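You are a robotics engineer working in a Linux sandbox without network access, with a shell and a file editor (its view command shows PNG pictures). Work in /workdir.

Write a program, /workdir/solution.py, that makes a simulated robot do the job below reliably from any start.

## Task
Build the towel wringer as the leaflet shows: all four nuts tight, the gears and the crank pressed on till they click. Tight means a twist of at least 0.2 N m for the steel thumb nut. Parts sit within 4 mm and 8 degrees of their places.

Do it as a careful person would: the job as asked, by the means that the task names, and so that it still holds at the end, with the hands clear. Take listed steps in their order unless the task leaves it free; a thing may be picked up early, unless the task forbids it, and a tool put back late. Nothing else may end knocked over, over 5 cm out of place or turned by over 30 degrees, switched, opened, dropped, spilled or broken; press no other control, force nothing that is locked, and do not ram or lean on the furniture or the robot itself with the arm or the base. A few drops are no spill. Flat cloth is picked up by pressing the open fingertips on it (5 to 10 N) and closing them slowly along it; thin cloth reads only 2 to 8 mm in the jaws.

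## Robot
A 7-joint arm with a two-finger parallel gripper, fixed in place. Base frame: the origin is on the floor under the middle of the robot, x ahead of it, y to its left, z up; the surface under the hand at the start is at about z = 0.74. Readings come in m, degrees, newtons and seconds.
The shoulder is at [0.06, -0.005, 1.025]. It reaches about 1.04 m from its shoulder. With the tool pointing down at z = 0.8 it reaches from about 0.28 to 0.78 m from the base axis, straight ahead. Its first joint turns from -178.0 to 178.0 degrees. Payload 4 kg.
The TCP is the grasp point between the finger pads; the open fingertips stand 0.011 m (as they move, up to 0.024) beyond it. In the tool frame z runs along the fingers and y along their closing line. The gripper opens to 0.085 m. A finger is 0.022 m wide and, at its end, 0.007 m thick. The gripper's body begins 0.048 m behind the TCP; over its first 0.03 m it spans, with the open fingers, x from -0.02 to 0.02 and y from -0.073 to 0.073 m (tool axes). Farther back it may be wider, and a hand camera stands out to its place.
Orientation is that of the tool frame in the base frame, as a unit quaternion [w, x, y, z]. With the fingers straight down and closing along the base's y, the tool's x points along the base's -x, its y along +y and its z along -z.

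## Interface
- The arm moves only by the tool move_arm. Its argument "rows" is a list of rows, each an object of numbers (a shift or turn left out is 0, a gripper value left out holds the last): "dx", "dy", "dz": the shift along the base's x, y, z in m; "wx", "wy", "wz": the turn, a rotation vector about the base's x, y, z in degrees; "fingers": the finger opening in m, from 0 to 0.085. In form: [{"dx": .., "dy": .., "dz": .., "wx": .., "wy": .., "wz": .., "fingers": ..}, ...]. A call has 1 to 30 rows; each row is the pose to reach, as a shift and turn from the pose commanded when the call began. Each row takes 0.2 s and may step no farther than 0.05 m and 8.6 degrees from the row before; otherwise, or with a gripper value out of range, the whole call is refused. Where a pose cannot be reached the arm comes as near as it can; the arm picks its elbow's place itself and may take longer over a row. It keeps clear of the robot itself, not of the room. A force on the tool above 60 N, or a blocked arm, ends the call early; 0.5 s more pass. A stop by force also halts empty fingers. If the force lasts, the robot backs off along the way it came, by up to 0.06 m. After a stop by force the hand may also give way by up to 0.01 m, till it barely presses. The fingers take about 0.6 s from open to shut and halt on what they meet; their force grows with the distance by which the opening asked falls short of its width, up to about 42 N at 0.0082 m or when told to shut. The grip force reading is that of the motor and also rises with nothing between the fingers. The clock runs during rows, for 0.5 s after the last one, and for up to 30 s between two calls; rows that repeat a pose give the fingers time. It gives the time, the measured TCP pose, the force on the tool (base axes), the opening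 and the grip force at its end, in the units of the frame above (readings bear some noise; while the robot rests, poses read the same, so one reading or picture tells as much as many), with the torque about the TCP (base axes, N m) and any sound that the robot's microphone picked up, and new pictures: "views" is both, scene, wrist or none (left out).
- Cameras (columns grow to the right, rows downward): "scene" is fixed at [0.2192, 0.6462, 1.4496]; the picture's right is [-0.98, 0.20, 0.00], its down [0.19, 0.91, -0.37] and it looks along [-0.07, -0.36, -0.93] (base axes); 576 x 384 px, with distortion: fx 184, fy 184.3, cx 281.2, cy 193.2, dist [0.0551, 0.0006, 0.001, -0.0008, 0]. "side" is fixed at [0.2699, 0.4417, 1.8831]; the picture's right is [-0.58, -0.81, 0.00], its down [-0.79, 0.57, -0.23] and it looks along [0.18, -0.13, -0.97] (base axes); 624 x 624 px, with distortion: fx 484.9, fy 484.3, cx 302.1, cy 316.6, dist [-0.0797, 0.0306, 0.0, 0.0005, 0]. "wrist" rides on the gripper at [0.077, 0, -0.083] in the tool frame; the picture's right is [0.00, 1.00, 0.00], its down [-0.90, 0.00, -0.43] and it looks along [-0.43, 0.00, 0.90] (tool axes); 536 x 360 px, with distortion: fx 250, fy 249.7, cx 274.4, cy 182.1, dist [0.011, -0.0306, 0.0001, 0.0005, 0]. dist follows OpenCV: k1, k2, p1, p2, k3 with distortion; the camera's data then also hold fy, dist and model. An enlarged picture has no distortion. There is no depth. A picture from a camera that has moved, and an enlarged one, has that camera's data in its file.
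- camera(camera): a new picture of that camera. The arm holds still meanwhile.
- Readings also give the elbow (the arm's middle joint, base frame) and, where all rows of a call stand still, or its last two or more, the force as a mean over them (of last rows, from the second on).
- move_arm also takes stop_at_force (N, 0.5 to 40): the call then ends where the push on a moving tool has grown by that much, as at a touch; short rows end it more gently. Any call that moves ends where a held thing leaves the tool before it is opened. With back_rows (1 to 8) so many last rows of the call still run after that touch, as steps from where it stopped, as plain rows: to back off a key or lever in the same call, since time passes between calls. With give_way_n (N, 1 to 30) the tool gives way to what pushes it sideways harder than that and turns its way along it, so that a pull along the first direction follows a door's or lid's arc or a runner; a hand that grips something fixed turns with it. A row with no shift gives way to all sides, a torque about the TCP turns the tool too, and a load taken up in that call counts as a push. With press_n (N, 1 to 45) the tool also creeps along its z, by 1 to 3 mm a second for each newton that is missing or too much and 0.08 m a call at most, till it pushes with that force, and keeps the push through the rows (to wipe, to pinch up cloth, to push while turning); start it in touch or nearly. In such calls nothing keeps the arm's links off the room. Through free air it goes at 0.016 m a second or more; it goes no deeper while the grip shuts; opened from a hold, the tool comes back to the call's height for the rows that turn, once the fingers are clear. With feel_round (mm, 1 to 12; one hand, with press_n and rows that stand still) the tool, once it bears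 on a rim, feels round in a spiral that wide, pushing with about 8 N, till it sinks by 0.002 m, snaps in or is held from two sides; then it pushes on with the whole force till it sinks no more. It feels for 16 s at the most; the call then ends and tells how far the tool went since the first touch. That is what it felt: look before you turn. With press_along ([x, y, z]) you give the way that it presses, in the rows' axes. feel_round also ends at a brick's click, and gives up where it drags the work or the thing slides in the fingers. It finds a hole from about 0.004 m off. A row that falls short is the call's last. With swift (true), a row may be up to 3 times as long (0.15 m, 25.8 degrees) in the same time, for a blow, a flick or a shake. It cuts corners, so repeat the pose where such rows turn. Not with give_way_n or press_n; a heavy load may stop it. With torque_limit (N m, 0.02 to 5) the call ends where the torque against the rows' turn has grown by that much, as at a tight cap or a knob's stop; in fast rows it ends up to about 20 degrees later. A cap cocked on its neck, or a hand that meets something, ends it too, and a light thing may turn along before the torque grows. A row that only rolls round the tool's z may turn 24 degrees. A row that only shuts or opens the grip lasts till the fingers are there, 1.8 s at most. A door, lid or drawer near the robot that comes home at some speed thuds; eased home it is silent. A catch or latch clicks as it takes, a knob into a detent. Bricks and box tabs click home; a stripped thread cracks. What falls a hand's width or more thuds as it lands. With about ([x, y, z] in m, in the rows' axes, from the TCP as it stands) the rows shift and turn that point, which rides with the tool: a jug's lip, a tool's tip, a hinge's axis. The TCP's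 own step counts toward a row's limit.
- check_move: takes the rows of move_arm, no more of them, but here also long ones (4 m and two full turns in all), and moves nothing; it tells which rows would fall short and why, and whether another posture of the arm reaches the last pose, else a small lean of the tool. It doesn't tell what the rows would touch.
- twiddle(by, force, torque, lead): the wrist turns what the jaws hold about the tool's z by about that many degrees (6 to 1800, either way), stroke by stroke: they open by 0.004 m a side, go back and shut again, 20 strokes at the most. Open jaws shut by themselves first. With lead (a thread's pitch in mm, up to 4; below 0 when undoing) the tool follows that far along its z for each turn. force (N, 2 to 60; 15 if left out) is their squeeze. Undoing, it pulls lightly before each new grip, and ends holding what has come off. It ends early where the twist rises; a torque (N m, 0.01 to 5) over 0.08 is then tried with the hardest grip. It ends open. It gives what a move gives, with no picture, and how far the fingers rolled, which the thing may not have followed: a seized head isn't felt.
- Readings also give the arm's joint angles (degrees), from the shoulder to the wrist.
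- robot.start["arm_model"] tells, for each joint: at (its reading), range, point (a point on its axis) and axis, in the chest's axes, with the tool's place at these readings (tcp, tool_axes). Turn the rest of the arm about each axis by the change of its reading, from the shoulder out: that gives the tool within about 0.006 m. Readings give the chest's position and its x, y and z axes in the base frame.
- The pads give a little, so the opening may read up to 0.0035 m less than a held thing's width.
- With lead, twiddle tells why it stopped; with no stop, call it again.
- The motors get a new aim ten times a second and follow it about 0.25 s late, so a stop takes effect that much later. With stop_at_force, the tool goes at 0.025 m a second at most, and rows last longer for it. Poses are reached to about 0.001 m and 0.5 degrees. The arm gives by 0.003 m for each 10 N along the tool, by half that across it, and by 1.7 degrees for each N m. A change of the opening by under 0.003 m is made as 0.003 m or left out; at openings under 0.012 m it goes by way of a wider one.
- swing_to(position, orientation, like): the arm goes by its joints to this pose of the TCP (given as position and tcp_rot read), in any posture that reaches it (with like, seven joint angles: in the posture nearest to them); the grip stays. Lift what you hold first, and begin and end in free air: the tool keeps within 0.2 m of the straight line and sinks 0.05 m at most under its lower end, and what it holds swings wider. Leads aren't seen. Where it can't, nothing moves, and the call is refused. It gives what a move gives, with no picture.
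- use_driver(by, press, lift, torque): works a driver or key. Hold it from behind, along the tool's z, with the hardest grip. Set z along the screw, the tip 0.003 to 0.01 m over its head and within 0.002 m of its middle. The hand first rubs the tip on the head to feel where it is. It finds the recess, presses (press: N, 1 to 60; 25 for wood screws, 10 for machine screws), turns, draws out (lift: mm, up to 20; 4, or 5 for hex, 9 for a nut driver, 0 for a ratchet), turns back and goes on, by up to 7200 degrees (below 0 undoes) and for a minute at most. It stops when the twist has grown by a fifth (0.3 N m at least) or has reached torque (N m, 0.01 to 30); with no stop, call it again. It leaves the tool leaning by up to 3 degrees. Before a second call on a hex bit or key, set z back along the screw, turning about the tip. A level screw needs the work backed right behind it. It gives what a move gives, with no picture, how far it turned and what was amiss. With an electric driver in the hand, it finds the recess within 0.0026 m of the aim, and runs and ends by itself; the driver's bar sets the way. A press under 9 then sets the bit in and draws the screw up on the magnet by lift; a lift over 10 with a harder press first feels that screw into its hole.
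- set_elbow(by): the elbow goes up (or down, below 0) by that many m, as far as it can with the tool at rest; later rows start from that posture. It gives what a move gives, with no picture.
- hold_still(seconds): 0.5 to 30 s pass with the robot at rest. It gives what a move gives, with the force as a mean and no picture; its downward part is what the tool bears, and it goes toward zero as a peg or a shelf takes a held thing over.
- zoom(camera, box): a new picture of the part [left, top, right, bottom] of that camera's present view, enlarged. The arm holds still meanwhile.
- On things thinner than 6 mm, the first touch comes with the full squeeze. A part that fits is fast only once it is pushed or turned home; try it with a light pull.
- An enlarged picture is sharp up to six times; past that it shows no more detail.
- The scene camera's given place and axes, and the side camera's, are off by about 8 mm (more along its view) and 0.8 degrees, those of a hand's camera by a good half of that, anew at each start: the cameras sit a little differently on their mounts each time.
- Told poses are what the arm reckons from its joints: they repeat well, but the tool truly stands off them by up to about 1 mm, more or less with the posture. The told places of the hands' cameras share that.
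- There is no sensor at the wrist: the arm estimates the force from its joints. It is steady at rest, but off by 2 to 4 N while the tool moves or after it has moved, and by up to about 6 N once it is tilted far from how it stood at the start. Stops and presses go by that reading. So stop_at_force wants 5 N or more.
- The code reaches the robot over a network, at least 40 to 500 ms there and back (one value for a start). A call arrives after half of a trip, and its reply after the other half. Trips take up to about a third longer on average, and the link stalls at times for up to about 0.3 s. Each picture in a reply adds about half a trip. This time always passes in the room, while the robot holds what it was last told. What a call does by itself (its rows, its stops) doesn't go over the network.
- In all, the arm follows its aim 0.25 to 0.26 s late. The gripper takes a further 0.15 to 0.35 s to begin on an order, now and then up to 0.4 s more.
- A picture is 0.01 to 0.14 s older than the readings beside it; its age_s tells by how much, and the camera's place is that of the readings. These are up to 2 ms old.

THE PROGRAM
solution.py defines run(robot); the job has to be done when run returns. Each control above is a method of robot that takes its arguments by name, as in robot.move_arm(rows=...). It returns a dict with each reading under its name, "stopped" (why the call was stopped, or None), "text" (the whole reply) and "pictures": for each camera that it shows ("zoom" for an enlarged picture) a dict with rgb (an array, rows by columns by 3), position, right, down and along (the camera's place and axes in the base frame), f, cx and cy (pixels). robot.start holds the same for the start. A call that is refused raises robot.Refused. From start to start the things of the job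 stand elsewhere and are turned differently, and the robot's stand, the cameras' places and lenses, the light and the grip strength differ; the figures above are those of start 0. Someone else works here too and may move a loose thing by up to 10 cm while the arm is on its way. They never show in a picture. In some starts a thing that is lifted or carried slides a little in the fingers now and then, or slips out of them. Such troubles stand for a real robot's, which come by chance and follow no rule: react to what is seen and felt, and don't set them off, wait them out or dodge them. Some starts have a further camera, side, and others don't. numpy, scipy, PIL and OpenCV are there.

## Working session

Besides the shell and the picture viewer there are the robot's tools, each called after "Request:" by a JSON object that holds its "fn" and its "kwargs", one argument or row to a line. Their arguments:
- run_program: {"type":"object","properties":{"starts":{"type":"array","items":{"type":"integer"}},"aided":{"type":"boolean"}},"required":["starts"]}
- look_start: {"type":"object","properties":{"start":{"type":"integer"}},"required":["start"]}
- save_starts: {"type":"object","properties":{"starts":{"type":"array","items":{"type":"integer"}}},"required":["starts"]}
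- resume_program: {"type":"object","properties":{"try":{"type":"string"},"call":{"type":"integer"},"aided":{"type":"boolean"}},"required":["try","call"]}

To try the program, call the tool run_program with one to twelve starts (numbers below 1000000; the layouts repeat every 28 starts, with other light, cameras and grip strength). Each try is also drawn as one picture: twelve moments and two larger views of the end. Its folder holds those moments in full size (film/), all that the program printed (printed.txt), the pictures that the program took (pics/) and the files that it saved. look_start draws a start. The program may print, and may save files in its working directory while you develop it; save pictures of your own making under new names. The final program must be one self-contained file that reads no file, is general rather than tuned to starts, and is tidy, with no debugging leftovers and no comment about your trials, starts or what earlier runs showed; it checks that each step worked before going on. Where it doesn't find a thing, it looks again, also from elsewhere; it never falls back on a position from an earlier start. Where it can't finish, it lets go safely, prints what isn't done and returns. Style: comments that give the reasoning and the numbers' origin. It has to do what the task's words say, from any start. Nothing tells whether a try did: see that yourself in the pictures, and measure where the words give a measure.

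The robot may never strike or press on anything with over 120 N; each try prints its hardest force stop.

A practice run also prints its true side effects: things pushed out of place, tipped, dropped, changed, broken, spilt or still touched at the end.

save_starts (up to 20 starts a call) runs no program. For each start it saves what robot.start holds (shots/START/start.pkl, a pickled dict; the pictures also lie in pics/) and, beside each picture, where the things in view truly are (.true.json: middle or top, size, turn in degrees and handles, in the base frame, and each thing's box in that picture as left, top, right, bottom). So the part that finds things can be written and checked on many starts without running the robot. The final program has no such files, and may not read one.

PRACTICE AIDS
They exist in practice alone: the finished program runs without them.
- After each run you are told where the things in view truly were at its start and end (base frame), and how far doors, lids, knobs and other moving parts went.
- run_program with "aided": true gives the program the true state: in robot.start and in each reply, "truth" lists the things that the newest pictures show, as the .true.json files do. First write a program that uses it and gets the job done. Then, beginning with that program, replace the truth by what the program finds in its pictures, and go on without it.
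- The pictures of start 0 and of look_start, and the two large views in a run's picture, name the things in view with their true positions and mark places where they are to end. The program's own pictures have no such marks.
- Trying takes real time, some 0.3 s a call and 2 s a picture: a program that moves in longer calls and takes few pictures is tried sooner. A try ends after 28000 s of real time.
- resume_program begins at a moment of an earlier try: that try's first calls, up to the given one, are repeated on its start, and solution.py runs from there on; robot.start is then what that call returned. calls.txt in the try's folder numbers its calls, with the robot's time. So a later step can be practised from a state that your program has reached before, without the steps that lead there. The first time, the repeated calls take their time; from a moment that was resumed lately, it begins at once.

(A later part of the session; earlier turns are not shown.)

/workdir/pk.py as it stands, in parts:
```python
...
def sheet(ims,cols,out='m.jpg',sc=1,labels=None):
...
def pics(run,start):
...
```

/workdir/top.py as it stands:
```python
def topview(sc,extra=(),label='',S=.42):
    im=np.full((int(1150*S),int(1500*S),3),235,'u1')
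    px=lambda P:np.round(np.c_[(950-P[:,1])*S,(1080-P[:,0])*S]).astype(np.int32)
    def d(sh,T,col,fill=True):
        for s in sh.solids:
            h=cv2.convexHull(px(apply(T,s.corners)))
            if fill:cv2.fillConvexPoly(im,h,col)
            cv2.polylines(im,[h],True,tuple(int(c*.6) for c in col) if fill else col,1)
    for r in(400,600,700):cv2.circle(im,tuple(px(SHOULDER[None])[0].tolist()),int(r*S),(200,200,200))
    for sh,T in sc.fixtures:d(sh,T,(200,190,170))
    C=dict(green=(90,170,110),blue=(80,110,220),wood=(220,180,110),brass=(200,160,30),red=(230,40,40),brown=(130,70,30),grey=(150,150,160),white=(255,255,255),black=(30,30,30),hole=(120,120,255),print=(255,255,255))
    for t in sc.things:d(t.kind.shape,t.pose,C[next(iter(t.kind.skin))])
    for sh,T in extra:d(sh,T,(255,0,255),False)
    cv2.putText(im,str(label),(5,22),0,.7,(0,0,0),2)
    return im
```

```bash
cd /workdir && cat src/i_build.py
```

```text
# ---------------------------------------------------------------------------------------------
# Building the wringer.
# ---------------------------------------------------------------------------------------------

PITCH = 1.0     # mm; the studs are M6
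TIGHT = 0.3     # N m: the 0.2 that is asked for, and the 0.1 by which the torque reading wavers
STROKE = 264    # degrees of one turning stroke, well inside the last joint's range


class Fitter(Handler):
    """Builds the parts in, checking each by eye, by feel and by ear."""

    def __init__(self, robot):
        super().__init__(robot)
        self.filled = {}        # the part that has been put into each seat

    def measure_frame(self, views, near):
        """Refine the frame's pose, above all near a point; tells whether it seems to be there."""
        frame = self.scene.frame
        pose, support = fit(self.past(views, frame), FRAME.shape, frame.pose,
                            (1.2, 1.2, 0.01, 0.001, 0.001, 0.15), (3, 2, 1.2, 0.7), shift(*near))
        shown = sum(len(match.points) for match in matches_of(views, FRAME.shape, pose, 1))
        log("frame", *[x for d in [shift(*-near) @ pose @ inv(frame.pose) @ shift(*near)] for x in (d[:2, 3], rotvec_of(d)[2:])], "%.2f" % support, shown)
        # The arm's own error is about 1 mm; more than that is believed of a clear view only.
        if support > 2.5 * SURE or support > 2 * SURE and norm(apply(pose @ inv(frame.pose), near) - near) < 1:
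            self.scene.move(frame, pose)
        return shown < 30 or support > 1.5 * SURE

    def find_frame_again(self):
        scene, frame, before = self.scene, self.scene.frame, self.scene.frame.pose
        bearing, radius = from_shoulder(frame.centre)
        views = [view for _, view in self.look_from([(bearing + aside, radius) for aside in (14, -14)])]

        def fitted(guess):
            scene.move(frame, guess)
            return fit(self.past(views, frame, self.held), FRAME.shape, guess, ON_TABLE, (6, 4, 2, 1.5))

        guesses = [pose for view in views for _, pose in scan(view, FRAME, shift(z=scene.table))]
        best = max((fitted(max(likes(FRAME, guess), key=lambda like: like[:, 0] @ before[:, 0]))
                    for guess in [before] + guesses), key=itemgetter(1))
        # Its many parallel edges can hold a fit a few mm beside the truth, so each fit is tried
        # again from round about.
        for step in 2 * [*np.eye(6)[[0, 1, 5]], *-np.eye(6)[[0, 1, 5]]]:
            if best[1] < 2.5 * SURE:
                best = max(best, fitted(best[0] @ motion(step * (8, 8, 0, 0, 0, 4))), key=itemgetter(1))
        pose, support = best
        log("frame again", (pose - before)[:3, 3], rotvec_of(pose @ inv(before)), support)
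        scene.move(frame, pose if support > 1.6 * SURE else before)
        if support <= 1.6 * SURE:
            raise Trouble("the frame is not to be seen")

    def slide_frame(self, way):
        """Grip the frame, slide it through the given poses and look where it has come to stand."""
        arm, frame = self.arm, self.scene.frame
        steps = [pose @ inv(way[0]) for pose in way]
        grip = inv(frame.pose) @ way[0] @ frame_grip(way)
        self.open_to(WIDE_OPEN)
        self.travel(frame.pose @ grip @ shift(z=-60))
        for _ in range(2):
            if not self.measure_frame([self.picture()], arm.pose[:3, 3]):
                return self.find_frame_again()
            self.ease(frame.pose @ grip @ shift(z=-15))
        if self.feel(-15 * Z, 2) > 1.5:
            raise Trouble("the fingers met something on their way to the frame")
        arm.grip(0)
        if abs(arm.opening - FRAME_GRASP.width) < 3:
            tools = [step @ arm.aim for step in steps]
            arm.follow([pose for start, end in zip(tools, tools[1:])
                        for pose in between(start, end, 8, 2)])     # briskly: it creeps in the grip
            self.scene.move(frame, shift(z=frame.pose[2, 3]) @ levelled(arm.pose @ inv(grip)))
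        arm.grip(WIDE_OPEN)
        self.ease(arm.aim @ shift(z=-70))
        self.find_frame_again()

    def set_frame_handy(self):
        """Settle which end gets the gears; where neither can be worked at, slide the frame."""
        scene, frame = self.scene, self.scene.frame
        for _ in range(10):
            for spare, pose in itertools.product((40, 20, 0), likes(FRAME, frame.pose)):
                if handy(scene, pose, spare):
                    return scene.move(frame, pose)      # what is in by now is alike end for end
            way, blocking = plan_slide(scene)
            log("slide", (way[-1] - way[0])[:3, 3], rotvec_of(way[-1] @ inv(way[0])), [t.kind.name for t in blocking])
            if blocking:
                self.clear_away(blocking[0], [(BUILT, pose) for pose in way[::2]])
            else:
                self.slide_frame(way)
        raise Trouble("the frame could not be brought within reach")

    def clear_away(self, thing, taken):
        """Put a thing somewhere else than where the bodies taken are going to be."""
        crowded = copy.copy(self.scene)
        crowded.fixtures = crowded.fixtures + taken
        for pose in stopovers(crowded, thing, thing.kind.laid[::-1]):
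            plan = plan_move(self.scene, thing, thing.pose, pose)
            if plan:
                self.take(plan)
                return self.put_down(plan.place)
        raise Trouble(f"a {thing.kind.name} is in the frame's way")

    def draw_near(self, boards):
        """Hook a board by its far edge and draw it to the near end of its rack; tells if it did."""
        arm, scene = self.arm, self.scene
        board = min(boards, key=lambda board: from_shoulder(board.centre)[1])
        board.pose = max(likes(BOARD, board.pose), key=lambda like: like[:3, 1] @ (board.centre - SHOULDER))
        pull = max([-apply(inv(board.pose), pose[:3, 3])[1]
                    for shape, pose in scene.fixtures if shape is FIXTURES[BOARD]], default=0)
        for lean, along in itertools.product(range(25, 56, 5), (0, 25, -25)) if pull > 15 else ():
            # The fingertips' lower edges go 6 mm below its top, their sides 5 mm beyond its edge.
            hook = (shift(along, 27 + 6 * np.tan(np.radians(lean)), 2) @ turn(lean * X)
                    @ from_axes(Y, X, -Z, 0 * Z) @ shift(11, 0, -fingertip(WIDE_OPEN)))
            way = [shift(0, -back, up) @ hook for back, up in ((0, 40), (0, 0), (pull + 5, 0))]
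            joints = best_posture(board.pose @ way[0])
            self.open_to(WIDE_OPEN)
            if follows(joints, board.pose @ way) and joints[3] > 20 and self.passable(board.pose @ way[:2], 1):
                log("draw", lean, along, pull)
                self.travel(board.pose @ way[0])
                board.pose = self.close_up(board)[0]
                self.ease(board.pose @ shift(z=-25) @ way[0])
                if self.feel(-15 * Z, 2) < 2.5:
                    self.feel(-(pull + 5) * board.pose[:3, 1], 4, BUMP)
                    board.pose = board.pose @ shift(y=5 + apply(inv(board.pose), arm.pose[:3, 3])[1] - hook[1, 3])
                self.ease(shift(*10 * board.pose[:3, 1] + 40 * Z) @ arm.aim)
                self.check_place(board)
                return True
        return False

    def fetch(self, seat):
        """Get a part for a seat into the fingers, by way of the table if need be: its Station."""
        scene, kind = self.scene, seat.kind
        goal = scene.frame.pose @ seat.pose
        for _ in range(4):
            if all(thing.built_in is not None for thing in scene.of(kind)):
                self.survey([kind], fallen=True)
            loose = [thing for thing in scene.of(kind) if thing.built_in is None]
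            if not loose:
                raise Trouble("it is nowhere to be seen")
            plans = [plan_move(scene, thing, thing.pose, goal, seat) for thing in loose]
            plan = min(filter(None, plans), key=first, default=None)
            # A board that the jaws reach only aslant is better drawn nearer, where there is room.
            if kind is BOARD and (not plan or abs(plan.grasp.pose[2, 1]) > 0.1) and self.draw_near(loose):
                continue
            if plan:
                self.take(plan)
                return plan.place
            plan = next(filter(None, (plan_stopover(scene, thing, seat) for thing in loose)), None)
            if not plan:
                break
            log("stopover", plan.place.pose[:3, 3])
            self.take(plan)
            self.put_down(plan.place)
        raise Trouble("the hand can't get a fitting grip on it")

    def height(self, seat, pose):
        """How far out of its seat a part at this pose is."""
        return (inv(self.scene.frame.pose) @ pose - seat.pose)[:3, 3] @ seat.out

    def line_up(self, seat, place):
        """Bring the held part before its seat, judging both in the same pictures: its Station."""
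        frame = self.scene.frame
        home = inv(frame.pose) @ place.pose

        def tool_at(before):
            return frame.pose @ shift(*(seat.entry + before) * seat.out) @ home @ inv(self.hold)

        # A nut hides its stud, so it is held beside it for the looks.
        aside = shift(-24 * (seat.kind is NUT))
        looks, sought = [12, 5], False
        while looks:
            if self.has_slid():
                place = self.place_for(frame.pose @ seat.pose, seat)
                if not place:
                    raise Trouble("it has slid too far in the fingers")
                home = inv(frame.pose) @ place.pose
            if norm((tool_at(12) - self.arm.aim)[:3, 3]) > 30:
                self.travel(tool_at(30))
            self.ease(tool_at(looks.pop(0)) @ aside)
            near = apply(frame.pose @ home, seat.kind.shape.centre)
            if not self.measure_frame(self.measure_hold(), near) and not sought:
                self.find_frame_again()
                looks, sought = [12, 5], True
        self.ease(tool_at(3))
        return place

    def slide_in(self, seat, end):
        """Push the held part along its way till it is end mm from home; tells if it got there."""
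        arm, out = self.arm, self.scene.frame.pose[:3, :3] @ seat.out

        def height():
            return self.height(seat, arm.pose @ self.hold)

        for _ in range(3):
            # Slowly where it may catch, faster in between, and slowly again at the end.
            for mark, step in ((seat.entry - 6, 1), (end + 5, 3), (end, 1)):
                if end <= mark < height() - 0.5 and self.feel((mark - height()) * out, step) > 2.5:
                    break
            log("slid to %.1f of %.1f" % (height(), end))
            if height() < end + 3.5:
                return True
            early = height() - seat.entry
            if early > 1.2:
                # It stands out of the fingers farther than was thought, which also misled the eye.
                self.hold = self.gripped = shift(*-early * out @ arm.pose[:3, :3]) @ self.gripped
                return False
            before = height()
            arm.follow([arm.aim] * 3, press_n=8, feel_round=3, press_along=(-out).tolist())
            log("FELT to %.1f" % height())
            if height() > before - 1.5:
                break
        return False

    def press_on(self, out):
        """Press harder and harder till it clicks; from about 30 N on, the frame would slide."""
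        for force in (10, 14, 18, 22, 27):
            self.arm.follow([self.arm.aim] * 10, press_n=force, press_along=(-out).tolist())
            if "snap" in self.arm.heard or "click" in self.arm.heard:
                return True
        return False

    def insert(self, seat, place):
        """Put the held part into its seat and let go of it."""
        arm, thing, frame = self.arm, self.held, self.scene.frame
        for _ in range(3):
            place = self.line_up(seat, place)
            out, arm.heard = frame.pose[:3, :3] @ seat.out, ""
            # A part that is not dropped is aimed a little past its place, so that it is felt to bear.
            there = self.slide_in(seat, place.drop or seat.thread - 1.5)
            height = self.height(seat, arm.pose @ self.hold)
            if seat.kind in (GEAR, CRANK):
                there = height < 8 and self.press_on(out)
            elif height < seat.entry - 20:
                there = True        # so deep in its guides, it settles best once it is let go
            if there:
                break
            self.check_grip()
            self.feel((seat.entry + 12 - height) * out, 3, 20)
        else:
            raise Trouble("it does not go in")
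        self.let_go(place.play)
        thing.built_in = min(likes(seat.kind, seat.pose),
                             key=lambda like: norm(rotvec_of(inv(frame.pose @ like) @ thing.pose)))
        thing.pose, self.filled[seat] = frame.pose @ thing.built_in, thing
        if not seat.thread:
            self.ease(shift(*45 * out) @ arm.aim)

    def unseat(self, seat, pose=None):
        """Count a seat's part as loose again: at a pose, or wherever it is found."""
        thing = self.filled.pop(seat)
        thing.built_in = None
        if pose is None:
            self.find_again(thing)
        else:
            thing.pose = pose
        raise Trouble("it is not in its place")

    def screw_down(self, seat, nut):
        """Run a nut down its stud in long strokes, then try it with the torque."""
        arm, frame = self.arm, self.scene.frame
        upright = turn(from_shoulder(nut.centre)[0] * Z) @ FINGERS_DOWN
        opening, left = GRASPS[NUT][0].width + 9, seat.thread

        def tool_at(roll):
            # The fingertips end 3.5 mm above the nut's foot, which keeps them off the bridge.
            foot = apply(frame.pose @ seat.pose, left * Z)[2]
            return shift(*nut.pose[:2, 3], foot + 3.5 + fingertip(24)) @ upright @ turn(roll * Z)

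        def roll(by, opening, **options):
            return arm.follow([arm.aim @ turn(angle * Z) for angle in
                               (*np.linspace(0, by, int(abs(by) / 22.1) + 2), by)], opening, **options)

        def go_to(angle):
            self.freely(roll(angle - rotvec_of(inv(upright) @ arm.aim)[2], opening))
            self.ease(tool_at(angle))

        def measure():
            # Two looks from opposite sides give its axis and its height.
            nut.pose, views = frame.pose @ seat.pose @ shift(z=left), []
            for angle in (90, -90):
                self.freely(roll(angle - rotvec_of(inv(upright) @ arm.aim)[2], opening))
                views.append(self.picture(nut.centre, 25))
            nut.pose, support = fit(self.past(views, nut), NUT.shape, nut.pose,
                                    (1.5, 1.5, 3, 0.1, 0.1, 0.1), (4, 3, 2, 1.2, 0.8))
            log("nut at", (inv(frame.pose @ seat.pose) @ nut.pose)[:3, 3], support)
            if support < SURE or norm((inv(frame.pose @ seat.pose) @ nut.pose)[:2, 3]) > 3:
                self.unseat(seat)
            return self.height(seat, nut.pose)

        if norm((tool_at(0) - arm.aim)[:3, 3]) > 15:
            self.open_to(opening)
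            self.travel(tool_at(0))
        left = measure()
        for _ in range(4):
            for _ in range(int(max(left + 0.3, 0) / PITCH * 360 / STROKE) + 1):
                left = max(0, left - PITCH * STROKE / 360)
                go_to(-STROKE / 2)
                if roll(STROKE, 0, torque_limit=1.5 * TIGHT) and left < 1.5:
                    break
            go_to(-90)
            tight = arm.call("twiddle", by=360, torque=TIGHT, lead=PITCH)
            go_to(90)
            left = measure()
            if tight and left < 1.5:
                return self.ease(shift(z=30) @ arm.aim)
        raise Trouble("it does not get tight")

    def inspect(self, seat, thing):
        """Make sure that a part sits in its place, from up to three sides where it shows well."""
        arm, shape = self.arm, thing.kind.shape

        def merit(pose, joints):
            self.lens.pose, self.lens.hand = pose @ CAMERA, hand_bodies(pose, arm.opening)[:1]
            seen = self.past([self.lens], thing)[0].sees(self.lens.trace(thing.kind.rough, thing.pose)[0])
            return min(seen.mean(), 0.6) - np.abs(joints - arm.joints).max() / 600

        options = [(merit(arm.aim, arm.joints) + 0.1, arm.aim)]
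        for side, slope, roll in itertools.product(range(0, 360, 30), (40, 60, 80), (0, 60, -60)):
            way = (self.scene.frame.pose @ turn(side * Z) @ turn(-slope * Y))[:3, 0]
            pose = looking(thing.centre + (235 + shape.radius / 2) * way, thing.centre, roll)
            if posture(pose) is not None:
                options.append((merit(pose, posture(pose)), pose))
        views, home = [], thing.pose
        for _, stand in sorted(options, key=first, reverse=True):
            sight = thing.centre - apply(stand, CAMERA[:3, 3])
            if len(views) == 3 or any(angle_between(sight, thing.centre - view.eye) < 25 for view in views):
                continue
            if stand is not arm.aim:
                if not self.passable([stand], 20):
                    continue
                self.travel(stand)
            pose, support, (view,) = self.close_up(thing, (), (1, 1, 2, 1, 1, 1), (3, 2, 1.2, 0.8))
            # The task allows 4 mm and 8 degrees.
            if (support > 1.3 * SURE and norm((pose - home)[:3, 3]) < 3.8
                    and norm(rotvec_of(pose @ inv(home))) < 6):
                return
            views.append(view)
        # It may have stuck somewhere on its way in.
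        out = self.scene.frame.pose[:3, :3] @ seat.out
        pose, support = max((fit(views, shape, shift(*height * out) @ home, (2, 2, 3, 4, 4, 4), (4, 3, 2, 1.2))
                             for height in range(0, seat.entry + 4, 3)), key=itemgetter(1))
        log("NOT SEATED", (pose - home)[:3, 3], rotvec_of(pose @ inv(home)), support)
        self.unseat(seat, pose if support > 2 * SURE else None)

    def build_in(self, seat):
        if seat not in self.filled:
            self.insert(seat, self.fetch(seat))
        (self.screw_down if seat.thread else self.inspect)(seat, self.filled[seat])

    def recover(self):
        """After a trouble: have the fingers empty, and know where the part is that they held."""
        thing = self.held
        if thing:
            self.arm.grip(0)
            if self.holding():
                return self.put_down()
            self.let_go(8)
            self.find_again(thing)

    def persist(self, step, *arguments):
        """Do a step, starting it afresh after a trouble."""
        for left in range(5, -1, -1):
            try:
                self.recover()
                return step(*arguments)
            except Trouble as trouble:
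                log("TROUBLE", trouble)
                if not left:
                    raise

    def look_round(self):
        scene = self.scene
        if not scene.frame:
            self.find_frame()
        self.survey()
        scene.fence()
        log("missing", [kind.name for kind in self.missing()])

    def stand_clear(self):
        self.travel(self.overview(from_shoulder(self.arm.pose[:3, 3])[0], 450))


def run(robot):
    fitter = Fitter(robot)
    steps = [(f"fitting the {seat.kind.name}", fitter.build_in, seat) for seat in SEATS]
    # The pan goes in before the frame is slid, since it lies where the frame may have to go.
    steps[:1] = [("finding the kit", fitter.look_round), steps[0],
                 ("setting the frame within reach", fitter.set_frame_handy)]
    try:
        while steps:
            fitter.persist(*steps[0][1:])
            steps.pop(0)
        print("The wringer is built.")
    except Trouble as trouble:
        print(f"Gave up on {steps[0][0]}: {trouble}.")
        print("Not done: " + ", ".join(step[0] for step in steps) + ".")
    try:
        fitter.persist(fitter.stand_clear)
    except Trouble as trouble:
        print(f"The hand could not be brought clear: {trouble}.")
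```

```bash
cd /workdir && for f in mk.sh devhead.py body.py rbody.py res.py dev.py pk.py ed.py lg.sh ev.sh; do echo "=== $f"; cat $f; done; ls runs | tail -12
```

```text
=== mk.sh
cd /workdir; cat src/*.py devhead.py body.py > solution.py
=== devhead.py


# ---- development only ----
import pickle, time, traceback
np.set_printoptions(precision=2,suppress=True,linewidth=220)
LOG=open('log.txt','w')
def log(*a): print(*a,file=LOG,flush=True)
SKIP=('stopped','text','time_s','position','tcp_rot','wrist_force','torque','width','grasp_force','elbow','chest position','chest axes','truth','pictures',"joints allow a turn about the tool's z of",'arm_model','joint angles')
class Rec:
    def __init__(s,r): s.r=r;s.start=r.start;s.Refused=r.Refused;s.n=0;s.meta=[];s.last=r.start;s.t0=time.time()
    def __getattr__(s,name):
        def f(**kw):
            s.n+=1;k={a:(len(b) if a=='rows' else np.round(b,2).tolist() if isinstance(b,(list,float)) else b) for a,b in kw.items() if a not in('position','orientation','camera','box')}
            try: r=getattr(s.r,name)(**kw)
            except s.Refused as e: log('  #%d'%s.n,name,k,'REFUSED',e);raise
            if name in('camera','zoom'):
                c={a:b for a,b in list(r['pictures'].values())[0].items() if a!='rgb'}
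                c.update(p=np.array(s.last['position']),R=Rotation.from_quat(np.roll(s.last['tcp_rot'],-1)).as_matrix(),width=s.last['width'],truth=r.get('truth'),call=s.n,name=name)
                s.meta.append(c);pickle.dump(s.meta,open('meta.pkl','wb'));log('  #%d'%s.n,name,'pic',len(s.meta)-1)
            else:
                s.last=r
                log('  #%d'%s.n,name,k,'t',r['time_s'],np.array(r['position'])*1e3,'F',r['wrist_force'],'w %.1f'%(r['width']*1e3),r['grasp_force'],'q',np.round(r['joint angles']).astype(int).tolist(),r['stopped'] or '',{a:b for a,b in r.items() if a not in SKIP} or '')
            return r
        return f
import base64, io, zlib
NAMED={k.name:k for k in KINDS};NAMED.update({'fx'+k.name:s for k,s in FIXTURES.items()});NAMED.update({'seat%d'%i:s for i,s in enumerate(SEATS)})
def dump_state(w):
    class P(pickle.Pickler):
        def persistent_id(s,o):
            if o is w.robot:return 'robot'
            if isinstance(o,type) and globals().get(o.__name__) is o and o.__module__==Thing.__module__:return 'cls'+o.__name__
            for n,k in NAMED.items():
                if k is o:return n
    w.lens.rgb=None
    b=io.BytesIO();P(b).dump(w);return base64.b64encode(zlib.compress(b.getvalue())).decode()
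def load_state(s,robot):
    class U(pickle.Unpickler):
        def persistent_load(s,n):return robot if n=='robot' else globals().get(n[3:],Fitter) if n.startswith('cls') else NAMED[n]
    return U(io.BytesIO(zlib.decompress(base64.b64decode(s)))).load()
def checkpoint(w,tag):
    open('state_%s.txt'%tag,'w').write('%d %s'%(w.robot.n,dump_state(w)));log('== checkpoint',tag,'call',w.robot.n,'real %.0f'%(time.time()-w.robot.t0))
=== body.py
def job(w,first_seat=-1,last=19):
    try:
        if first_seat<0: w.persist(w.look_round);checkpoint(w,'survey')
        for i in range(max(first_seat,0),last):
            if i==1: w.persist(w.set_frame_handy);checkpoint(w,'handy')
            w.persist(w.build_in,SEATS[i]);checkpoint(w,'s%d'%i)
        w.stand_clear();w.picture();log('ALL DONE')
    except Exception: log(traceback.format_exc())
def run(robot): job(Fitter(Rec(robot)))
=== rbody.py
def run(robot):
    w=resume(robot);job(w,17)
=== res.py
import sys,glob
# usage: res.py run start tag  -> builds solution.py that resumes there
d=glob.glob('/workdir/runs/%03d_start%s*'%(int(sys.argv[1]),sys.argv[2]))[0]
n,s=open(d+'/state_%s.txt'%sys.argv[3]).read().split()
src=''.join(open(f).read() for f in sorted(glob.glob('/workdir/src/*.py'))+['/workdir/devhead.py','/workdir/body.py'])
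src+='\nSTATE=%r\ndef resume(robot):\n    robot=Rec(robot);robot.n=%s;w=load_state(STATE,robot);w.__class__=globals().get("Dev",Fitter);w.filled=getattr(w,"filled",{});return w\n'%(s,n)+open('/workdir/rbody.py').read()
open('/workdir/solution.py','w').write(src);compile(src,'s','exec');print(d.split('/')[-1],n)
=== dev.py
from pk import *
import time
for f in sorted(glob.glob('/workdir/src/*.py')): exec(compile(open(f).read(),f,'exec'))
np.set_printoptions(precision=2,suppress=True,linewidth=200)
def tool(c):
    T=shift(*c['p']*1000);T[:3,:3]=c['R'];return T
def draw(v,items,sc=1,col=(255,0,255),im=None):
    if im is None: im=cv2.resize(gam(v.rgb),None,fx=sc,fy=sc,interpolation=cv2.INTER_CUBIC)
    for sh,T in items:
        P,px,_=v.trace(sh,T)
        for p in px[v.sees(P)]:
            x,y=np.round((p+.5)*sc-.5).astype(int);im[y,x]=col
            if sc>1: im[y,x+1]=col
    return im
exec(open('/workdir/devhead.py').read().replace("open('log.txt','w')","sys.stdout"))
def state(run,start,tag): return load_state(open(rundir(run,start)+'/state_%s.txt'%tag).read().split()[1],None)
=== pk.py
import sys,glob,pickle,os,numpy as np,cv2
def rundir(run,start=None): return sorted(glob.glob(f'/workdir/runs/{int(run):03d}_start'+('*' if start is None else str(start))))[0]
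def load(run,i,start=None): return pickle.load(open(rundir(run,start)+f'/c{i:03d}.pkl','rb'))
def sheet(ims,cols,out='m.jpg',sc=1,labels=None):
    if os.path.exists(out):os.remove(out)
    h=max(i.shape[0] for i in ims);w=max(i.shape[1] for i in ims);L=[]
    for k,i in enumerate(ims):
        m=np.zeros((h,w,3),'u1');m[:i.shape[0],:i.shape[1]]=i
        if sc!=1:m=cv2.resize(m,None,fx=sc,fy=sc,interpolation=cv2.INTER_AREA if sc<1 else cv2.INTER_CUBIC)
        if labels is not None:cv2.putText(m,str(labels[k]),(3,14),0,.5,(255,255,0),1)
        L.append(m)
    L+=[L[0]*0]*(-len(L)%cols)
    cv2.imwrite(out,np.vstack([np.hstack(L[i:i+cols]) for i in range(0,len(L),cols)])[...,::-1],[1,93])
def gam(i,g=.7): return (255*(i/255)**g).astype('u1')
def pics(run,start):
    d=rundir(run,start);M=pickle.load(open(d+'/meta.pkl','rb'))
    F=sorted([f for f in glob.glob(d+'/pics/*.png') if ('wrist' in f or 'zoom' in f)],key=lambda f:int(os.path.basename(f).split('_')[0]))[-len(M):]
    class P(dict):
        def __missing__(s,k):
            if k!='rgb':raise KeyError(k)
            return cv2.imread(s['file'])[...,::-1].copy()
    return [P(m,file=f) for m,f in zip(M,F)]
=== ed.py
def sub(f,*pairs):
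    p='/workdir/src/'+f if not f.startswith('/') else f
    import glob
    p=glob.glob(p+'*')[0];s=open(p).read()
    for a,b in zip(pairs[::2],pairs[1::2]):
        if isinstance(a,tuple):
            i=s.index(a[0]);j=s.index(a[1],i) if a[1] else len(s);s=s[:i]+b+s[j:]
        else:
            assert s.count(a)==1,(s.count(a),a);s=s.replace(a,b)
    open(p,'w').write(s)
=== lg.sh
# usage: lg.sh run [start] : compact log
d=$(ls -d /workdir/runs/$(printf %03d $1)_start${2:-*} | head -1)
sed -E "s/ q \[[^]]*\]//; s/move_arm/mv/; s/'stop_at_force'/saf/; s/\{'rows': /{/; s/\{'like': [^}]*\}//; s/.mean force.: \[[^]]*\]//; s/; the commanded pose is now the measured one.*//; s/the force on the tool changed.*/touch/; s/ +/ /g" $d/log.txt | cut -c1-${W:-200}
=== ev.sh
# usage: ev.sh run : events per start
for d in /workdir/runs/$(printf %03d $1)_start*; do echo "#### $(basename $d) $(grep -c SLID $d/log.txt) slid"; awk '/^== checkpoint/{last=$3} /^take /{n=$2" "$3} /TROUBLE|NOT SEATED|SLID|FELT|ALL DONE|Error|^slide|frame again|crack|thud|left the tool|missing \[.+\]|REFUSED/{l=$0; gsub(/ +/," ",l); if(l~/left the tool/) l=$1" "$2" LEFT THE TOOL"; if(l~/REFUSED/) l=$1" "$2" REFUSED"; if($0~/thud/) l=l" THUD"; if($0~/crack/) l=$1" CRACK"; print "  "NR" >"last" ("n") "substr(l,1,120)}' $d/log.txt; done
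029_start25
029_start3
029_start6
030_start25
030_start3
030_start6
031_start25
031_start3
031_start30
031_start33
031_start43
031_start45
```

```bash
cd /workdir && W=150 sh lg.sh 31 43 | grep -v "^ #" | head -120
```

```text
frame 0.27491584
frame 0.46419817
mount [ 3.99 -2.45 7.37] [-0.36 -0.11 0.37] [346.94 430.97 740.11] 134.8820747006923 0.5868789984480006 10
route 1 312.89123384985635
route 1 343.67140380151125
route 1 346.8773961329115
route 1 327.4576372776827
candidate leaflet 0.41 [348.89 202.79 869.14]
candidate leaflet 0.40 [363.28 188.26 869.14]
candidate leaflet 0.38 [596.96 637.74 869.14]
candidate leaflet 0.36 [261.62 290.41 869.14]
candidate leaflet 0.36 [605.17 626.54 869.14]
candidate leaflet 0.34 [384.18 167.24 869.14]
candidate leaflet 0.26 [597.88 616.56 869.14]
candidate leaflet 0.25 [184.32 368.4 869.14]
candidate leaflet 0.22 [598.27 668.3 869.14]
candidate leaflet 0.22 [680.42 704.24 869.14]
candidate bridge 0.67 [574.11 264.78 762.11]
route 1 327.99123384985603
close_up bridge [574.14 264.7 758.11] [ 0.03 -0.08 0. ] [-0. -0. -0.13] 0.81 0.95
candidate upper roller 0.61 [105.96 611.05 767.71]
route 1 342.9912338498558
close_up upper roller [108.73 606.53 767.71] [-0.73 -0.27 -0. ] [ 0. 0. -0.24] 0.58 0.99
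ends [0.01 0.44]
candidate lower roller 0.44 [ 37.67 567.82 767.71]
close_up lower roller [ 46.84 555.83 767.71] [-0.37 -0.42 -0. ] [ 0. 0. -0.11] 0.56 0.82
ends [0. 0.58]
candidate feed board 0.73 [227.86 765.07 762.11]
close_up feed board [228.05 764.52 758.11] [ 0.19 -0.55 -0. ] [-0. -0. -0.25] 0.82 1.00
candidate feed board 0.73 [295.93 799.16 762.11]
close_up feed board [296.16 798.48 758.11] [ 0.23 -0.68 -0. ] [-0. -0. 0.11] 0.81 1.00
candidate gear 0.62 [640.38 68.41 745.11]
route 1 327.6912338498563
close_up gear [640.23 68.79 740.11] [-0.15 0.38 -0. ] [-0. -0. -0.] 0.51 0.99
candidate gear 0.22 [608.28 925.74 745.11]
route 1 342.59123384985594
close_up gear [608.64 925.73 740.11] [ 0.36 -0. -0. ] [-0. 0. 0.] 0.25 0.78
candidate gear 0.16 [ 49.03 367.63 745.11]
route 1 327.29123384985576
close_up gear [ 52.14 366.01 740.11] [ 3.11 -1.62 0. ] [ 0. -0. 0.] 0.20 0.74
candidate gear 0.16 [738.96 816.86 745.11]
route 1 346.9912338498558
close_up gear [736.64 818.52 740.11] [-2.32 1.65 -0. ] [0. 0. 0.] 0.18 0.62
candidate bearing block 0.58 [345.42 607.74 753.11]
close_up bearing block [344.48 608.02 740.11] [-0.93 0.28 -0. ] [-0. 0. -0.44] 0.79 0.97
candidate bearing block 0.54 [715.32 252.77 753.11]
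route 1 327.49123384985626
close_up bearing block [715.1 253.6 740.11] [-0.23 0.83 -0. ] [-0. -0. -1.68] 0.77 0.97
candidate spring 0.47 [543.31 490.69 753.11]
close_up spring [542.4 490.8 740.11] [-0.91 0.11 -0. ] [ 0. -0. 0.] 0.70 0.60
candidate drip pan 0.26 [767.6 585.79 750.61]
close_up drip pan [765.56 583.01 740.11] [-2.04 -2.78 -0. ] [ 0. 0. -0.87] 0.19 0.94
candidate drip pan 0.26 [580.94 822. 750.61]
close_up drip pan [579.45 823.33 740.11] [-1.49 1.33 0. ] [-0. -0. -0.54] 0.20 0.97
candidate drip pan 0.26 [494.43 745.73 750.61]
close_up drip pan [496.32 747.03 740.11] [ 1.89 1.3 -0. ] [-0. 0. -0.68] 0.21 0.97
candidate drip pan 0.25 [476.19 774.24 750.61]
close_up drip pan [474.45 773.1 740.11] [-1.74 -1.13 -0. ] [0. 0. 0.55] 0.19 0.91
candidate drip pan 0.25 [624.95 755.48 750.61]
close_up drip pan [622.54 754.1 740.11] [-2.41 -1.39 -0. ] [-0. -0. 0.74] 0.33 0.95
candidate drip pan 0.25 [757.76 569.87 750.61]
close_up drip pan [759.49 572.97 740.11] [1.73 3.1 0. ] [-0. 0. 0.4] 0.19 0.94
candidate drip pan 0.24 [490.02 776.02 750.61]
close_up drip pan [491.73 777.35 740.11] [1.71 1.33 0. ] [ 0. -0. -0.61] 0.18 0.86
candidate drip pan 0.22 [497.07 818.49 750.61]
close_up drip pan [498.37 819.48 740.11] [1.3 0.99 0. ] [ 0. -0. -0.17] 0.13 0.95
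candidate pressure saddle 0.37 [479.81 538.75 752.11]
close_up pressure saddle [479.16 538.3 740.11] [-0.65 -0.45 -0. ] [-0. -0. -0.4] 0.62 0.87
candidate pressure saddle 0.25 [542.96 596.84 752.11]
close_up pressure saddle [541.08 598.62 740.11] [-1.88 1.78 -0. ] [-0. -0. 4.38] 0.22 1.00
candidate pressure saddle 0.17 [892.32 759.67 752.11]
close_up pressure saddle [890.8 760.5 740.11] [-1.52 0.83 -0. ] [-0. 0. 5.84] 0.28 0.12
candidate pressure saddle 0.15 [880.47 740.14 752.11]
close_up pressure saddle [880.01 742.17 740.11] [-0.46 2.03 -0. ] [-0. 0. -0.05] 0.24 0.04
candidate thumb nut 0.56 [569.2 99.19 747.61]
route 1 327.791233849856
close_up thumb nut [569.61 99.35 740.11] [ 0.4 0.16 -0. ] [-0. 0. 0.] 0.83 1.00
candidate thumb nut 0.27 [499.35 735.27 747.61]
route 1 343.19123384985585
close_up thumb nut [497.07 738.81 740.11] [-2.28 3.54 0. ] [0. 0. 0.] 0.13 0.00
candidate thumb nut 0.20 [816.58 624.65 747.61]
close_up thumb nut [816.1 622.39 740.11] [-0.49 -2.26 -0. ] [ 0. -0. -0.] 0.18 0.00
candidate thumb nut 0.19 [467.96 706.53 747.61]
close_up thumb nut [470.27 707.73 740.11] [2.3 1.19 0. ] [ 0. 0. -0.] 0.19 0.00
candidate thumb nut 0.18 [731.64 716.87 747.61]
close_up thumb nut [727.44 714.94 740.11] [-4.2 -1.93 -0. ] [0. 0. 0.] 0.18 0.84
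candidate thumb nut 0.18 [713.26 695.62 747.61]
close_up thumb nut [713.4 698.32 740.11] [0.14 2.7 0. ] [0. 0. 0.] 0.36 0.00
candidate thumb nut 0.18 [724.39 522.18 747.61]
close_up thumb nut [727.72 520.53 740.11] [ 3.33 -1.65 0. ] [0. 0. 0.] 0.24 0.00
candidate thumb nut 0.16 [527.65 718.63 747.61]
close_up thumb nut [529.06 712.91 740.11] [ 1.41 -5.72 -0. ] [ 0. -0. 0.] 0.15 0.00
candidate thumb nut 0.16 [514.16 771.99 747.61]
close_up thumb nut [516.89 771.44 740.11] [ 2.72 -0.55 -0. ] [-0. 0. -0.] 0.24 0.00
route 1 327.3912338498559
route 1 330.00472809954533
route 1 329.9182223492354
route 1 350.2938307226183
candidate pressure saddle 0.25 [-80.9 207.06 752.11]
route 1 350.0431815044277
close_up pressure saddle [-80.98 206.39 740.11] [-0.08 -0.66 0. ] [-0. 0. 0.11] 0.25 0.87
candidate pressure saddle 0.25 [803.81 541.29 752.11]
route 1 349.8912338498559
close_up pressure saddle [802.94 541.8 740.11] [-0.87 0.5 -0. ] [-0. -0. 6.28] 0.24 0.73
candidate pressure saddle 0.23 [600.96 537.29 752.11]
close_up pressure saddle [602.34 537.32 740.11] [1.38 0.03 0. ] [-0. 0. -3.8] 0.17 0.90
candidate pressure saddle 0.22 [543.86 595.5 752.11]
close_up pressure saddle [541.95 598.47 740.11] [-1.91 2.98 0. ] [-0. 0. 5.35] 0.18 0.98
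candidate pressure saddle 0.22 [481.74 783.9 752.11]
close_up pressure saddle [480.41 786.65 740.11] [-1.33 2.75 0. ] [-0. 0. -0.8] 0.11 0.87
candidate thumb nut 0.27 [523.47 727.33 747.61]
close_up thumb nut [523.93 728.41 740.11] [ 0.46 1.07 -0. ] [-0. 0. 0.] 0.30 0.99
candidate thumb nut 0.25 [871.34 570.22 747.61]
close_up thumb nut [871.04 569.02 740.11] [-0.3 -1.2 -0. ] [-0. 0. -0.] 0.31 0.99
candidate thumb nut 0.21 [483.03 740.37 747.61]
close_up thumb nut [482.97 739.03 740.11] [-0.06 -1.34 -0. ] [ 0. -0. 0.] 0.16 0.00
candidate thumb nut 0.19 [429.55 730.11 747.61]
close_up thumb nut [429.79 728.19 740.11] [ 0.24 -1.92 -0. ] [ 0. -0. -0.] 0.30 0.17
candidate thumb nut 0.17 [491.73 781.46 747.61]
close_up thumb nut [492.59 783.1 740.11] [0.86 1.64 0. ] [-0. 0. 0.] 0.22 0.00
```

```bash
cd /workdir && cat > t.py <<'E'
exec(open('dev.py').read())
P=pics(31,43)
ov=[(i,p) for i,p in enumerate(P) if p['name']=='camera']
print([i for i,p in ov])
sheet([p['rgb'] for i,p in ov[:12]],3,labels=[i for i,p in ov[:12]])
E
python t.py
```

```text
[0, 1, 2, 18, 19, 20, 21, 22, 23, 24, 25, 26, 27, 65, 66, 67, 68, 69, 70, 71, 72, 73]
```

View /workdir/m.jpg

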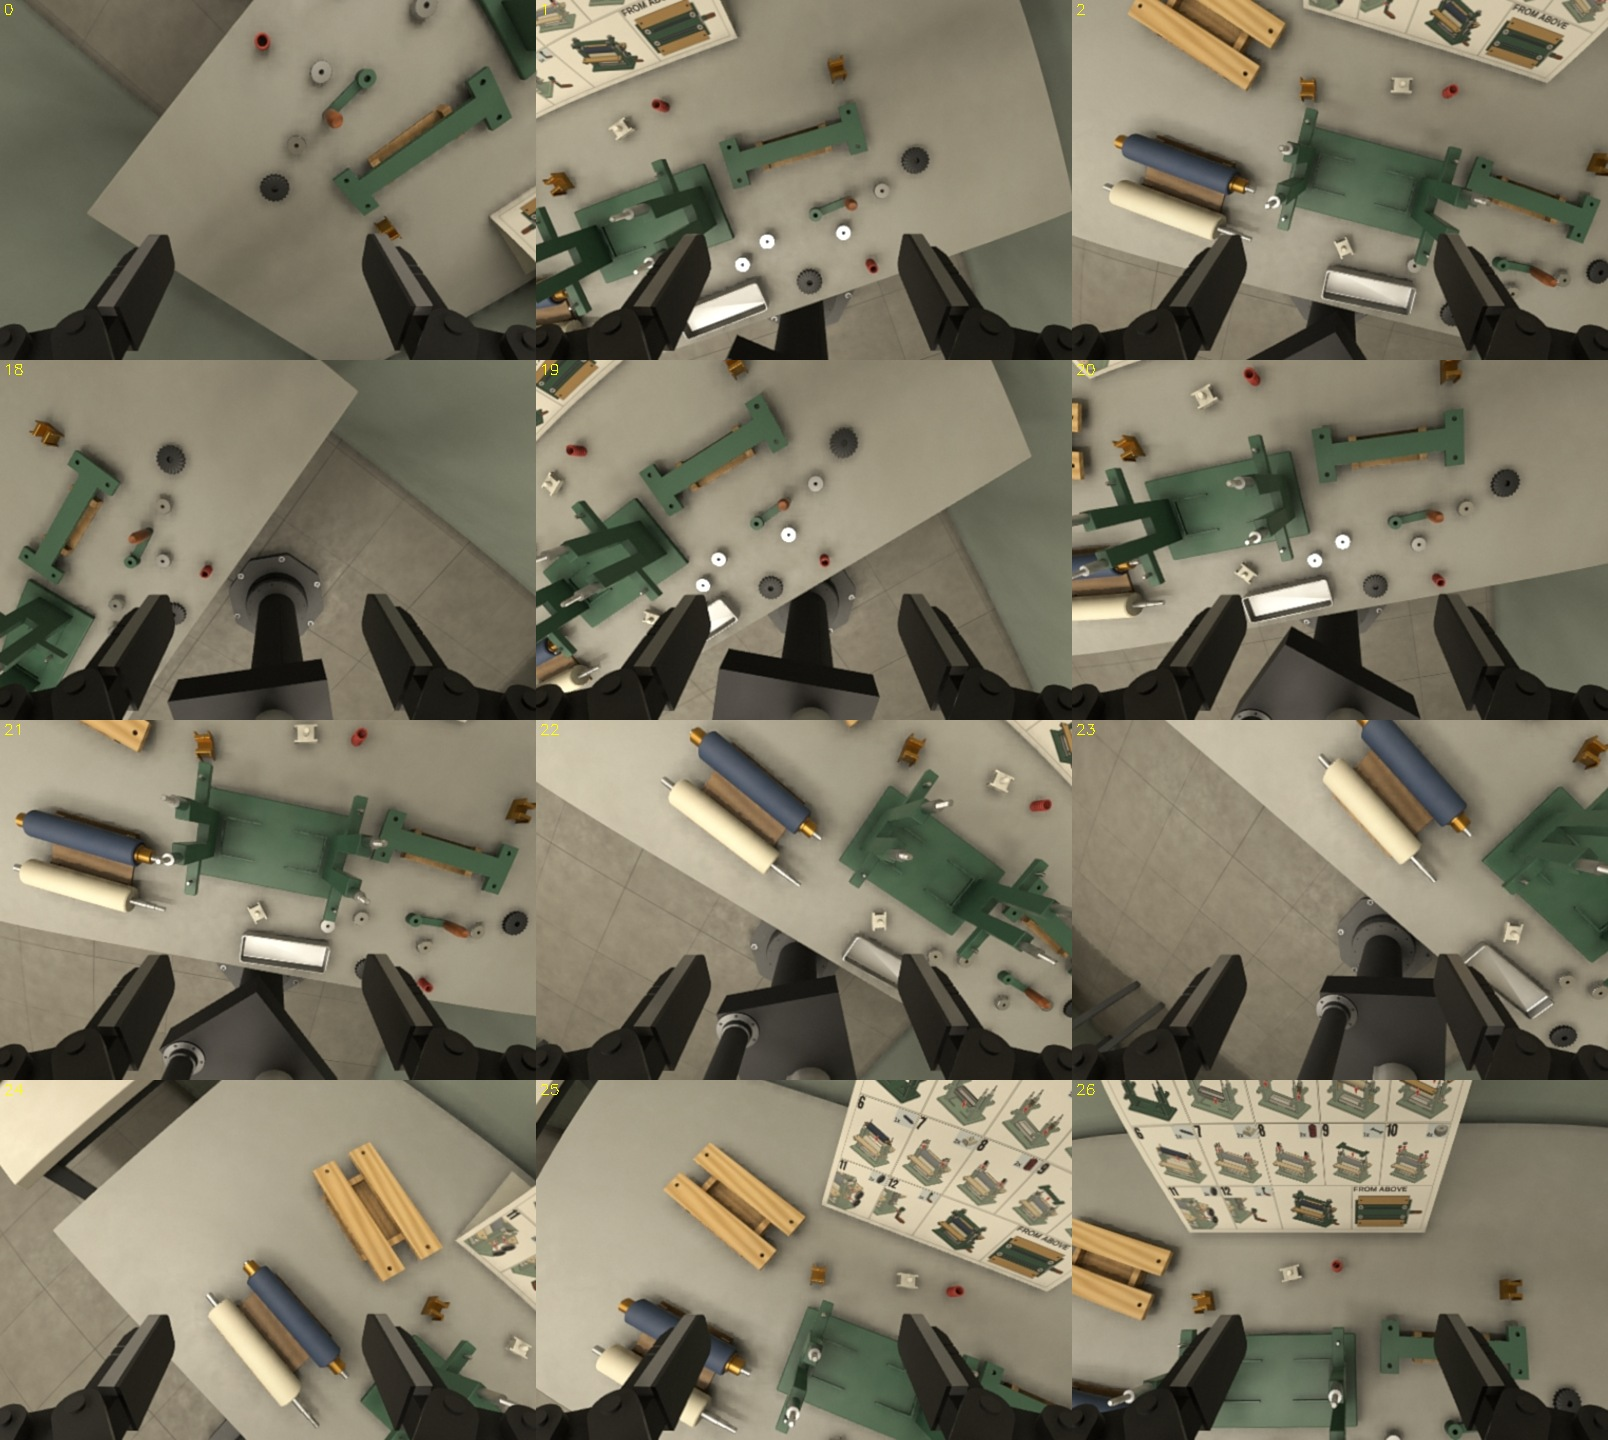

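```bash
cd /workdir && cat dry.py | head -120; ls shots | head -60 | tr '\n' ' '; grep -h "candidate leaflet" runs/0{2,3}*/log.txt | awk '{print $3,$4,$5,$6}' | head -80 | paste - - - -
```

```text
# offline dry run: python dry.py START... ; kinematic fake robot, vision stubbed
exec(open('/workdir/dev.py').read())
import traceback
OUT=[]
def log(*a): OUT.append(' '.join(str(x) for x in a))
REAL=np.array([[-175,175],[-126,126],[-175,175],[2,145],[-175,175],[-117,117],[-175,175]],float)
def ik(q,T):
    q=q.copy()
    for it in range(25):
        P=tool_pose(q);e=np.r_[(T-P)[:3,3]/5,rotvec_of(T@inv(P))]
        if norm(e)<.01:break
        pose=shift(*SHOULDER);J=[]
        for a,ax,l in zip(q,(Z,Y,-Z,Y,-Z,Y,-Z),(0,UPPER_ARM,0,FOREARM,0,WRIST_TO_TCP,0)):
            d=pose[:3,:3]@ax;J.append(np.r_[np.radians(np.cross(d,P[:3,3]-pose[:3,3]))/5,d]);pose=pose@turn(a*ax)@shift(z=l)
        J=np.array(J).T
        for _ in range(2):
            dq=J.T@np.linalg.solve(J@J.T+1e-3*np.eye(6),e)
            out=(q+dq<REAL[:,0])&(q<=REAL[:,0])|(q+dq>REAL[:,1])&(q>=REAL[:,1])
            if not out.any():break
            J[:,out]=0
        q=np.clip(q+dq*min(1,15/np.abs(dq).max()),*REAL.T)
    return q,norm(e)
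class Fake:
    class Refused(Exception):pass
    def __init__(s,w): s.w=w;s.q,_=ik(w.arm.joints,w.arm.aim);s.T=w.arm.aim;s.width=w.arm.opening;s.n=0;s.t=0;s.pics=0;s.t0=0
    def reply(s,stopped=None,**k):
        s.n+=1;s.t+=.8
        return dict(position=(s.T[:3,3]/1000).tolist(),tcp_rot=np.roll(Rotation.from_matrix(s.T[:3,:3]).as_quat(),1).tolist(),width=s.width/1000,stopped=stopped,wrist_force=[0,0,0],torque=[0,0,0],**{'joint angles':s.q.tolist()},**k)
    def check(s,Ts,what):
        w=s.w;sc=w.scene;b=sc.bounds;sc.bounds=None
        skip=[w.held]+sc.of(BOARD)*('draw_near' in [f.name for f in traceback.extract_stack()])+[t for t in sc.things if t.kind is NUT and norm(t.centre-Ts[-1][:3,3])<25]+[sc.frame]*(abs(s.width-72)<.1)
        r=min(sc.room(hand_bodies(T,s.width),*skip,enough=1) for T in Ts);sc.bounds=b
        if r<0.2: log('!! hand touches %.1f'%r,what,[f.name for f in traceback.extract_stack()[-9:-3]])
    def move_arm(s,rows,**k):
        T0=s.T;Ts=[];prev=T0
        for r in rows:
            T=shift(*[1000*r[a] for a in('dx','dy','dz')])@turn([r[a] for a in('wx','wy','wz')],T0[:3,3])@T0
            d=rotvec_of(inv(prev)@T)
            if norm((T-prev)[:3,3])>50 or (norm(d)>8.6 and not(norm(d[:2])<.5 and norm(d)<=24)): raise s.Refused('long row')
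            q,e=ik(s.q,T);prev=T
            if np.abs(q-s.q).max()>45: log('!! joint jump',s.q.round(),q.round())
            s.q=q
            if e>.3:
                s.T=tool_pose(q);log('!! short',q.round(),[f.name for f in traceback.extract_stack()[-9:-3]]);return s.reply('short')
            s.T=T;Ts.append(T)
            if 'fingers' in r:
                s.width=1000*r['fingers']
                if s.width==0:
                    s.width=72 if 'slide_frame' in [f.name for f in traceback.extract_stack()] else s.w.want
        if rows[-1].get('fingers',1)>0: s.check(Ts,'rows')
        return s.reply(heard='snap' if 'press_n' in k else '')
    def swing_to(s,position,orientation,like):
        like=np.array(like);s.check([tool_pose(q) for q in np.linspace(s.q,like,12)],'swing')
        s.q=like;s.T=tool_pose(like);return s.reply()
    def twiddle(s,**k): return s.reply('tight')
class V:
    def __init__(s): s.hand=[];s.eye=np.zeros(3)
def fit(views,shape,pose,*a,**k):
    return pose,.6
def matches_of(*a):return []
def scan(*a):return []
def likeness(*a):return 1
class Dry(Fitter):
    def picture(s,*a): s.robot.pics+=1;return V()
    def take(s,plan): s.want=plan.grasp.width;return super().take(plan)
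    def survey(s,*a,**k): log('!! survey')
def checkpoint(w,tag): log('==',tag,w.robot.n,'cpu %.0f'%(time.time()-w.t0));w.states[tag]=dump_state_(w)
def dump_state_(w):
    st=w.states;w.states=None;c=w.__class__;w.__class__=Fitter
    try: return dump_state(w)
    finally: w.states=st;w.__class__=c
def make(w):
    w.__class__=Dry;w.arm.readings=1;w.arm.heard=''
    if not isinstance(getattr(w.scene,'bounds',None),ConvexHull): w.scene.fence()
    for k,v in DEFAULTS.items():
        if not hasattr(w,k): setattr(w,k,v)
    w.robot=w.arm.robot=Fake(w);w.t0=time.time();w.states={};w.filled=w.filled or {};return w
DEFAULTS={'filled':None}
def surveyed(n): return make(state(12 if n==26 else 26 if n<5 else 27 if n<16 else 28,n,'survey'))
def at(n,tag): return make(load_state(pickle.load(open('/workdir/dry/%d.pkl'%n,'rb'))[tag],None))
exec(open('/workdir/body.py').read());exec(open('/workdir/top.py').read())
if sys.argv[0].endswith('dry.py'):
    os.makedirs('/workdir/dry',exist_ok=True)
    for n in map(int,sys.argv[1:]):
        OUT.clear();w=surveyed(n);job(w,0)
        open('/workdir/dry/%d.txt'%n,'w').write('\n'.join(OUT));pickle.dump(w.states,open('/workdir/dry/%d.pkl'%n,'wb'))
        last='';print('#### start',n,'calls',w.robot.n,'pics',w.robot.pics,'cpu %.0f'%(time.time()-w.t0),'stopovers',sum(l.startswith('stopover') for l in OUT),'vias',sum(l.startswith('route 2') for l in OUT),'ALL DONE' in OUT[-1]);seen=set()
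        for l in OUT:
            if l.startswith('=='):last=l.split()[1]
            if l.startswith(('!!','TROUBLE','NOT','slide')) and (last,l[:14]) not in seen: print('  after',last,l[:170]);seen.add((last,l[:14]))
            if l.startswith('Traceback') and 'Trouble:' not in l: print(l[-700:])
        sys.stdout.flush()
0 1 10 11 12 13 14 15 16 17 18 19 2 20 21 22 23 24 25 26 27 28 29 3 30 31 32 33 34 35 36 37 38 39 4 5 6 7 8 9 0.40 [827.97 332.4 868.89]	0.37 [837.58 342.84 868.89]	0.24 [827.96 374.7 868.89]	0.23 [923.23 352.17 868.89]
0.19 [866.4 368.78 868.89]	0.17 [944.16 253.05 868.89]	0.15 [1082.38 209.1 868.89]	0.43 [868.25 82.88 868.99]
0.35 [864.52 87.14 868.99]	0.29 [864.28 64.53 868.99]	0.23 [983.81 18.44 868.99]	0.23 [941.2 51.65 868.99]
0.23 [1034.4 184.06 868.99]	0.22 [981.72 54.44 868.99]	0.20 [945.03 66.81 868.99]	0.45 [486.93 803.68 869.29]
0.48 [ 836.39 -466.62	0.46 [ 836.13 -397.94	0.43 [503.04 722.54 869.73]	0.40 [498.36 727.65 869.73]
0.36 [-211.96 982.15 869.73]	0.26 [542.91 832.72 869.73]	0.25 [554.29 765.1 869.73]	0.25 [526.78 743.64 869.73]
0.24 [503.25 708.25 869.73]	0.21 [526.14 830.05 869.73]	0.48 [877.48 165.82 869.45]	0.39 [865.53 184.71 868.54]
0.32 [860.75 198.62 868.54]	0.26 [855.63 198.84 868.54]	0.23 [883.98 221.03 868.54]	0.22 [387.24 -71.06 868.54]
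0.21 [387.16 -95.12 868.54]	0.20 [386.91 151.68 868.54]	0.20 [387.01 166.07 868.54]	0.20 [ 387.22 -141.85
0.18 [ 387.46 -210.23	0.45 [454.04 827.24 867.78]	0.42 [664.36 626.44 867.82]	0.39 [656.01 634.68 867.82]
0.37 [673.94 616.75 867.82]	0.29 [663.83 643.06 867.82]	0.25 [730.93 714.18 867.82]	0.24 [736.9 697.87 867.82]
0.23 [763.07 712.47 867.82]	0.43 [814.08 139.55 869.01]	0.41 [822.53 148.21 869.01]	0.33 [824.63 153.18 869.01]
0.28 [830.76 137.78 869.01]	0.25 [841.55 175.1 869.01]	0.24 [956.22 144.63 869.01]	0.24 [849.5 131.03 869.01]
0.23 [880.73 110.43 869.01]	0.48 [604.21 627.82 869.24]	0.43 [503.06 721.47 869.48]	0.40 [506.02 718.76 869.48]
0.27 [236.49 315. 869.48]	0.25 [201.12 350.41 869.48]	0.25 [562.51 774.39 869.48]	0.24 [184.55 366.91 869.48]
0.24 [555.15 831.37 869.48]	0.24 [557.36 758.05 869.48]	0.23 [169.61 381.8 869.48]	0.20 [504. 802.13 869.48]
0.48 [485.29 824.93 868.94]	0.42 [870.69 134.47 869.06]	0.36 [872.8 148.88 869.06]	0.29 [864.34 129.79 869.06]
0.28 [389.94 123.6 869.06]	0.25 [390.17 153.77 869.06]	0.23 [390.22 177.35 869.06]	0.22 [996.76 146.8 869.06]
0.21 [998.22 120.07 869.06]	0.20 [1007. 180.97 869.06]	0.19 [390.41 203.28 869.06]	0.45 [823.96 386.32 869.15]
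0.48 [511.54 701.07 869.65]	0.42 [856.2 213.31 868.83]	0.42 [856.25 212.65 868.83]	0.25 [873.48 246.99 868.83]
```

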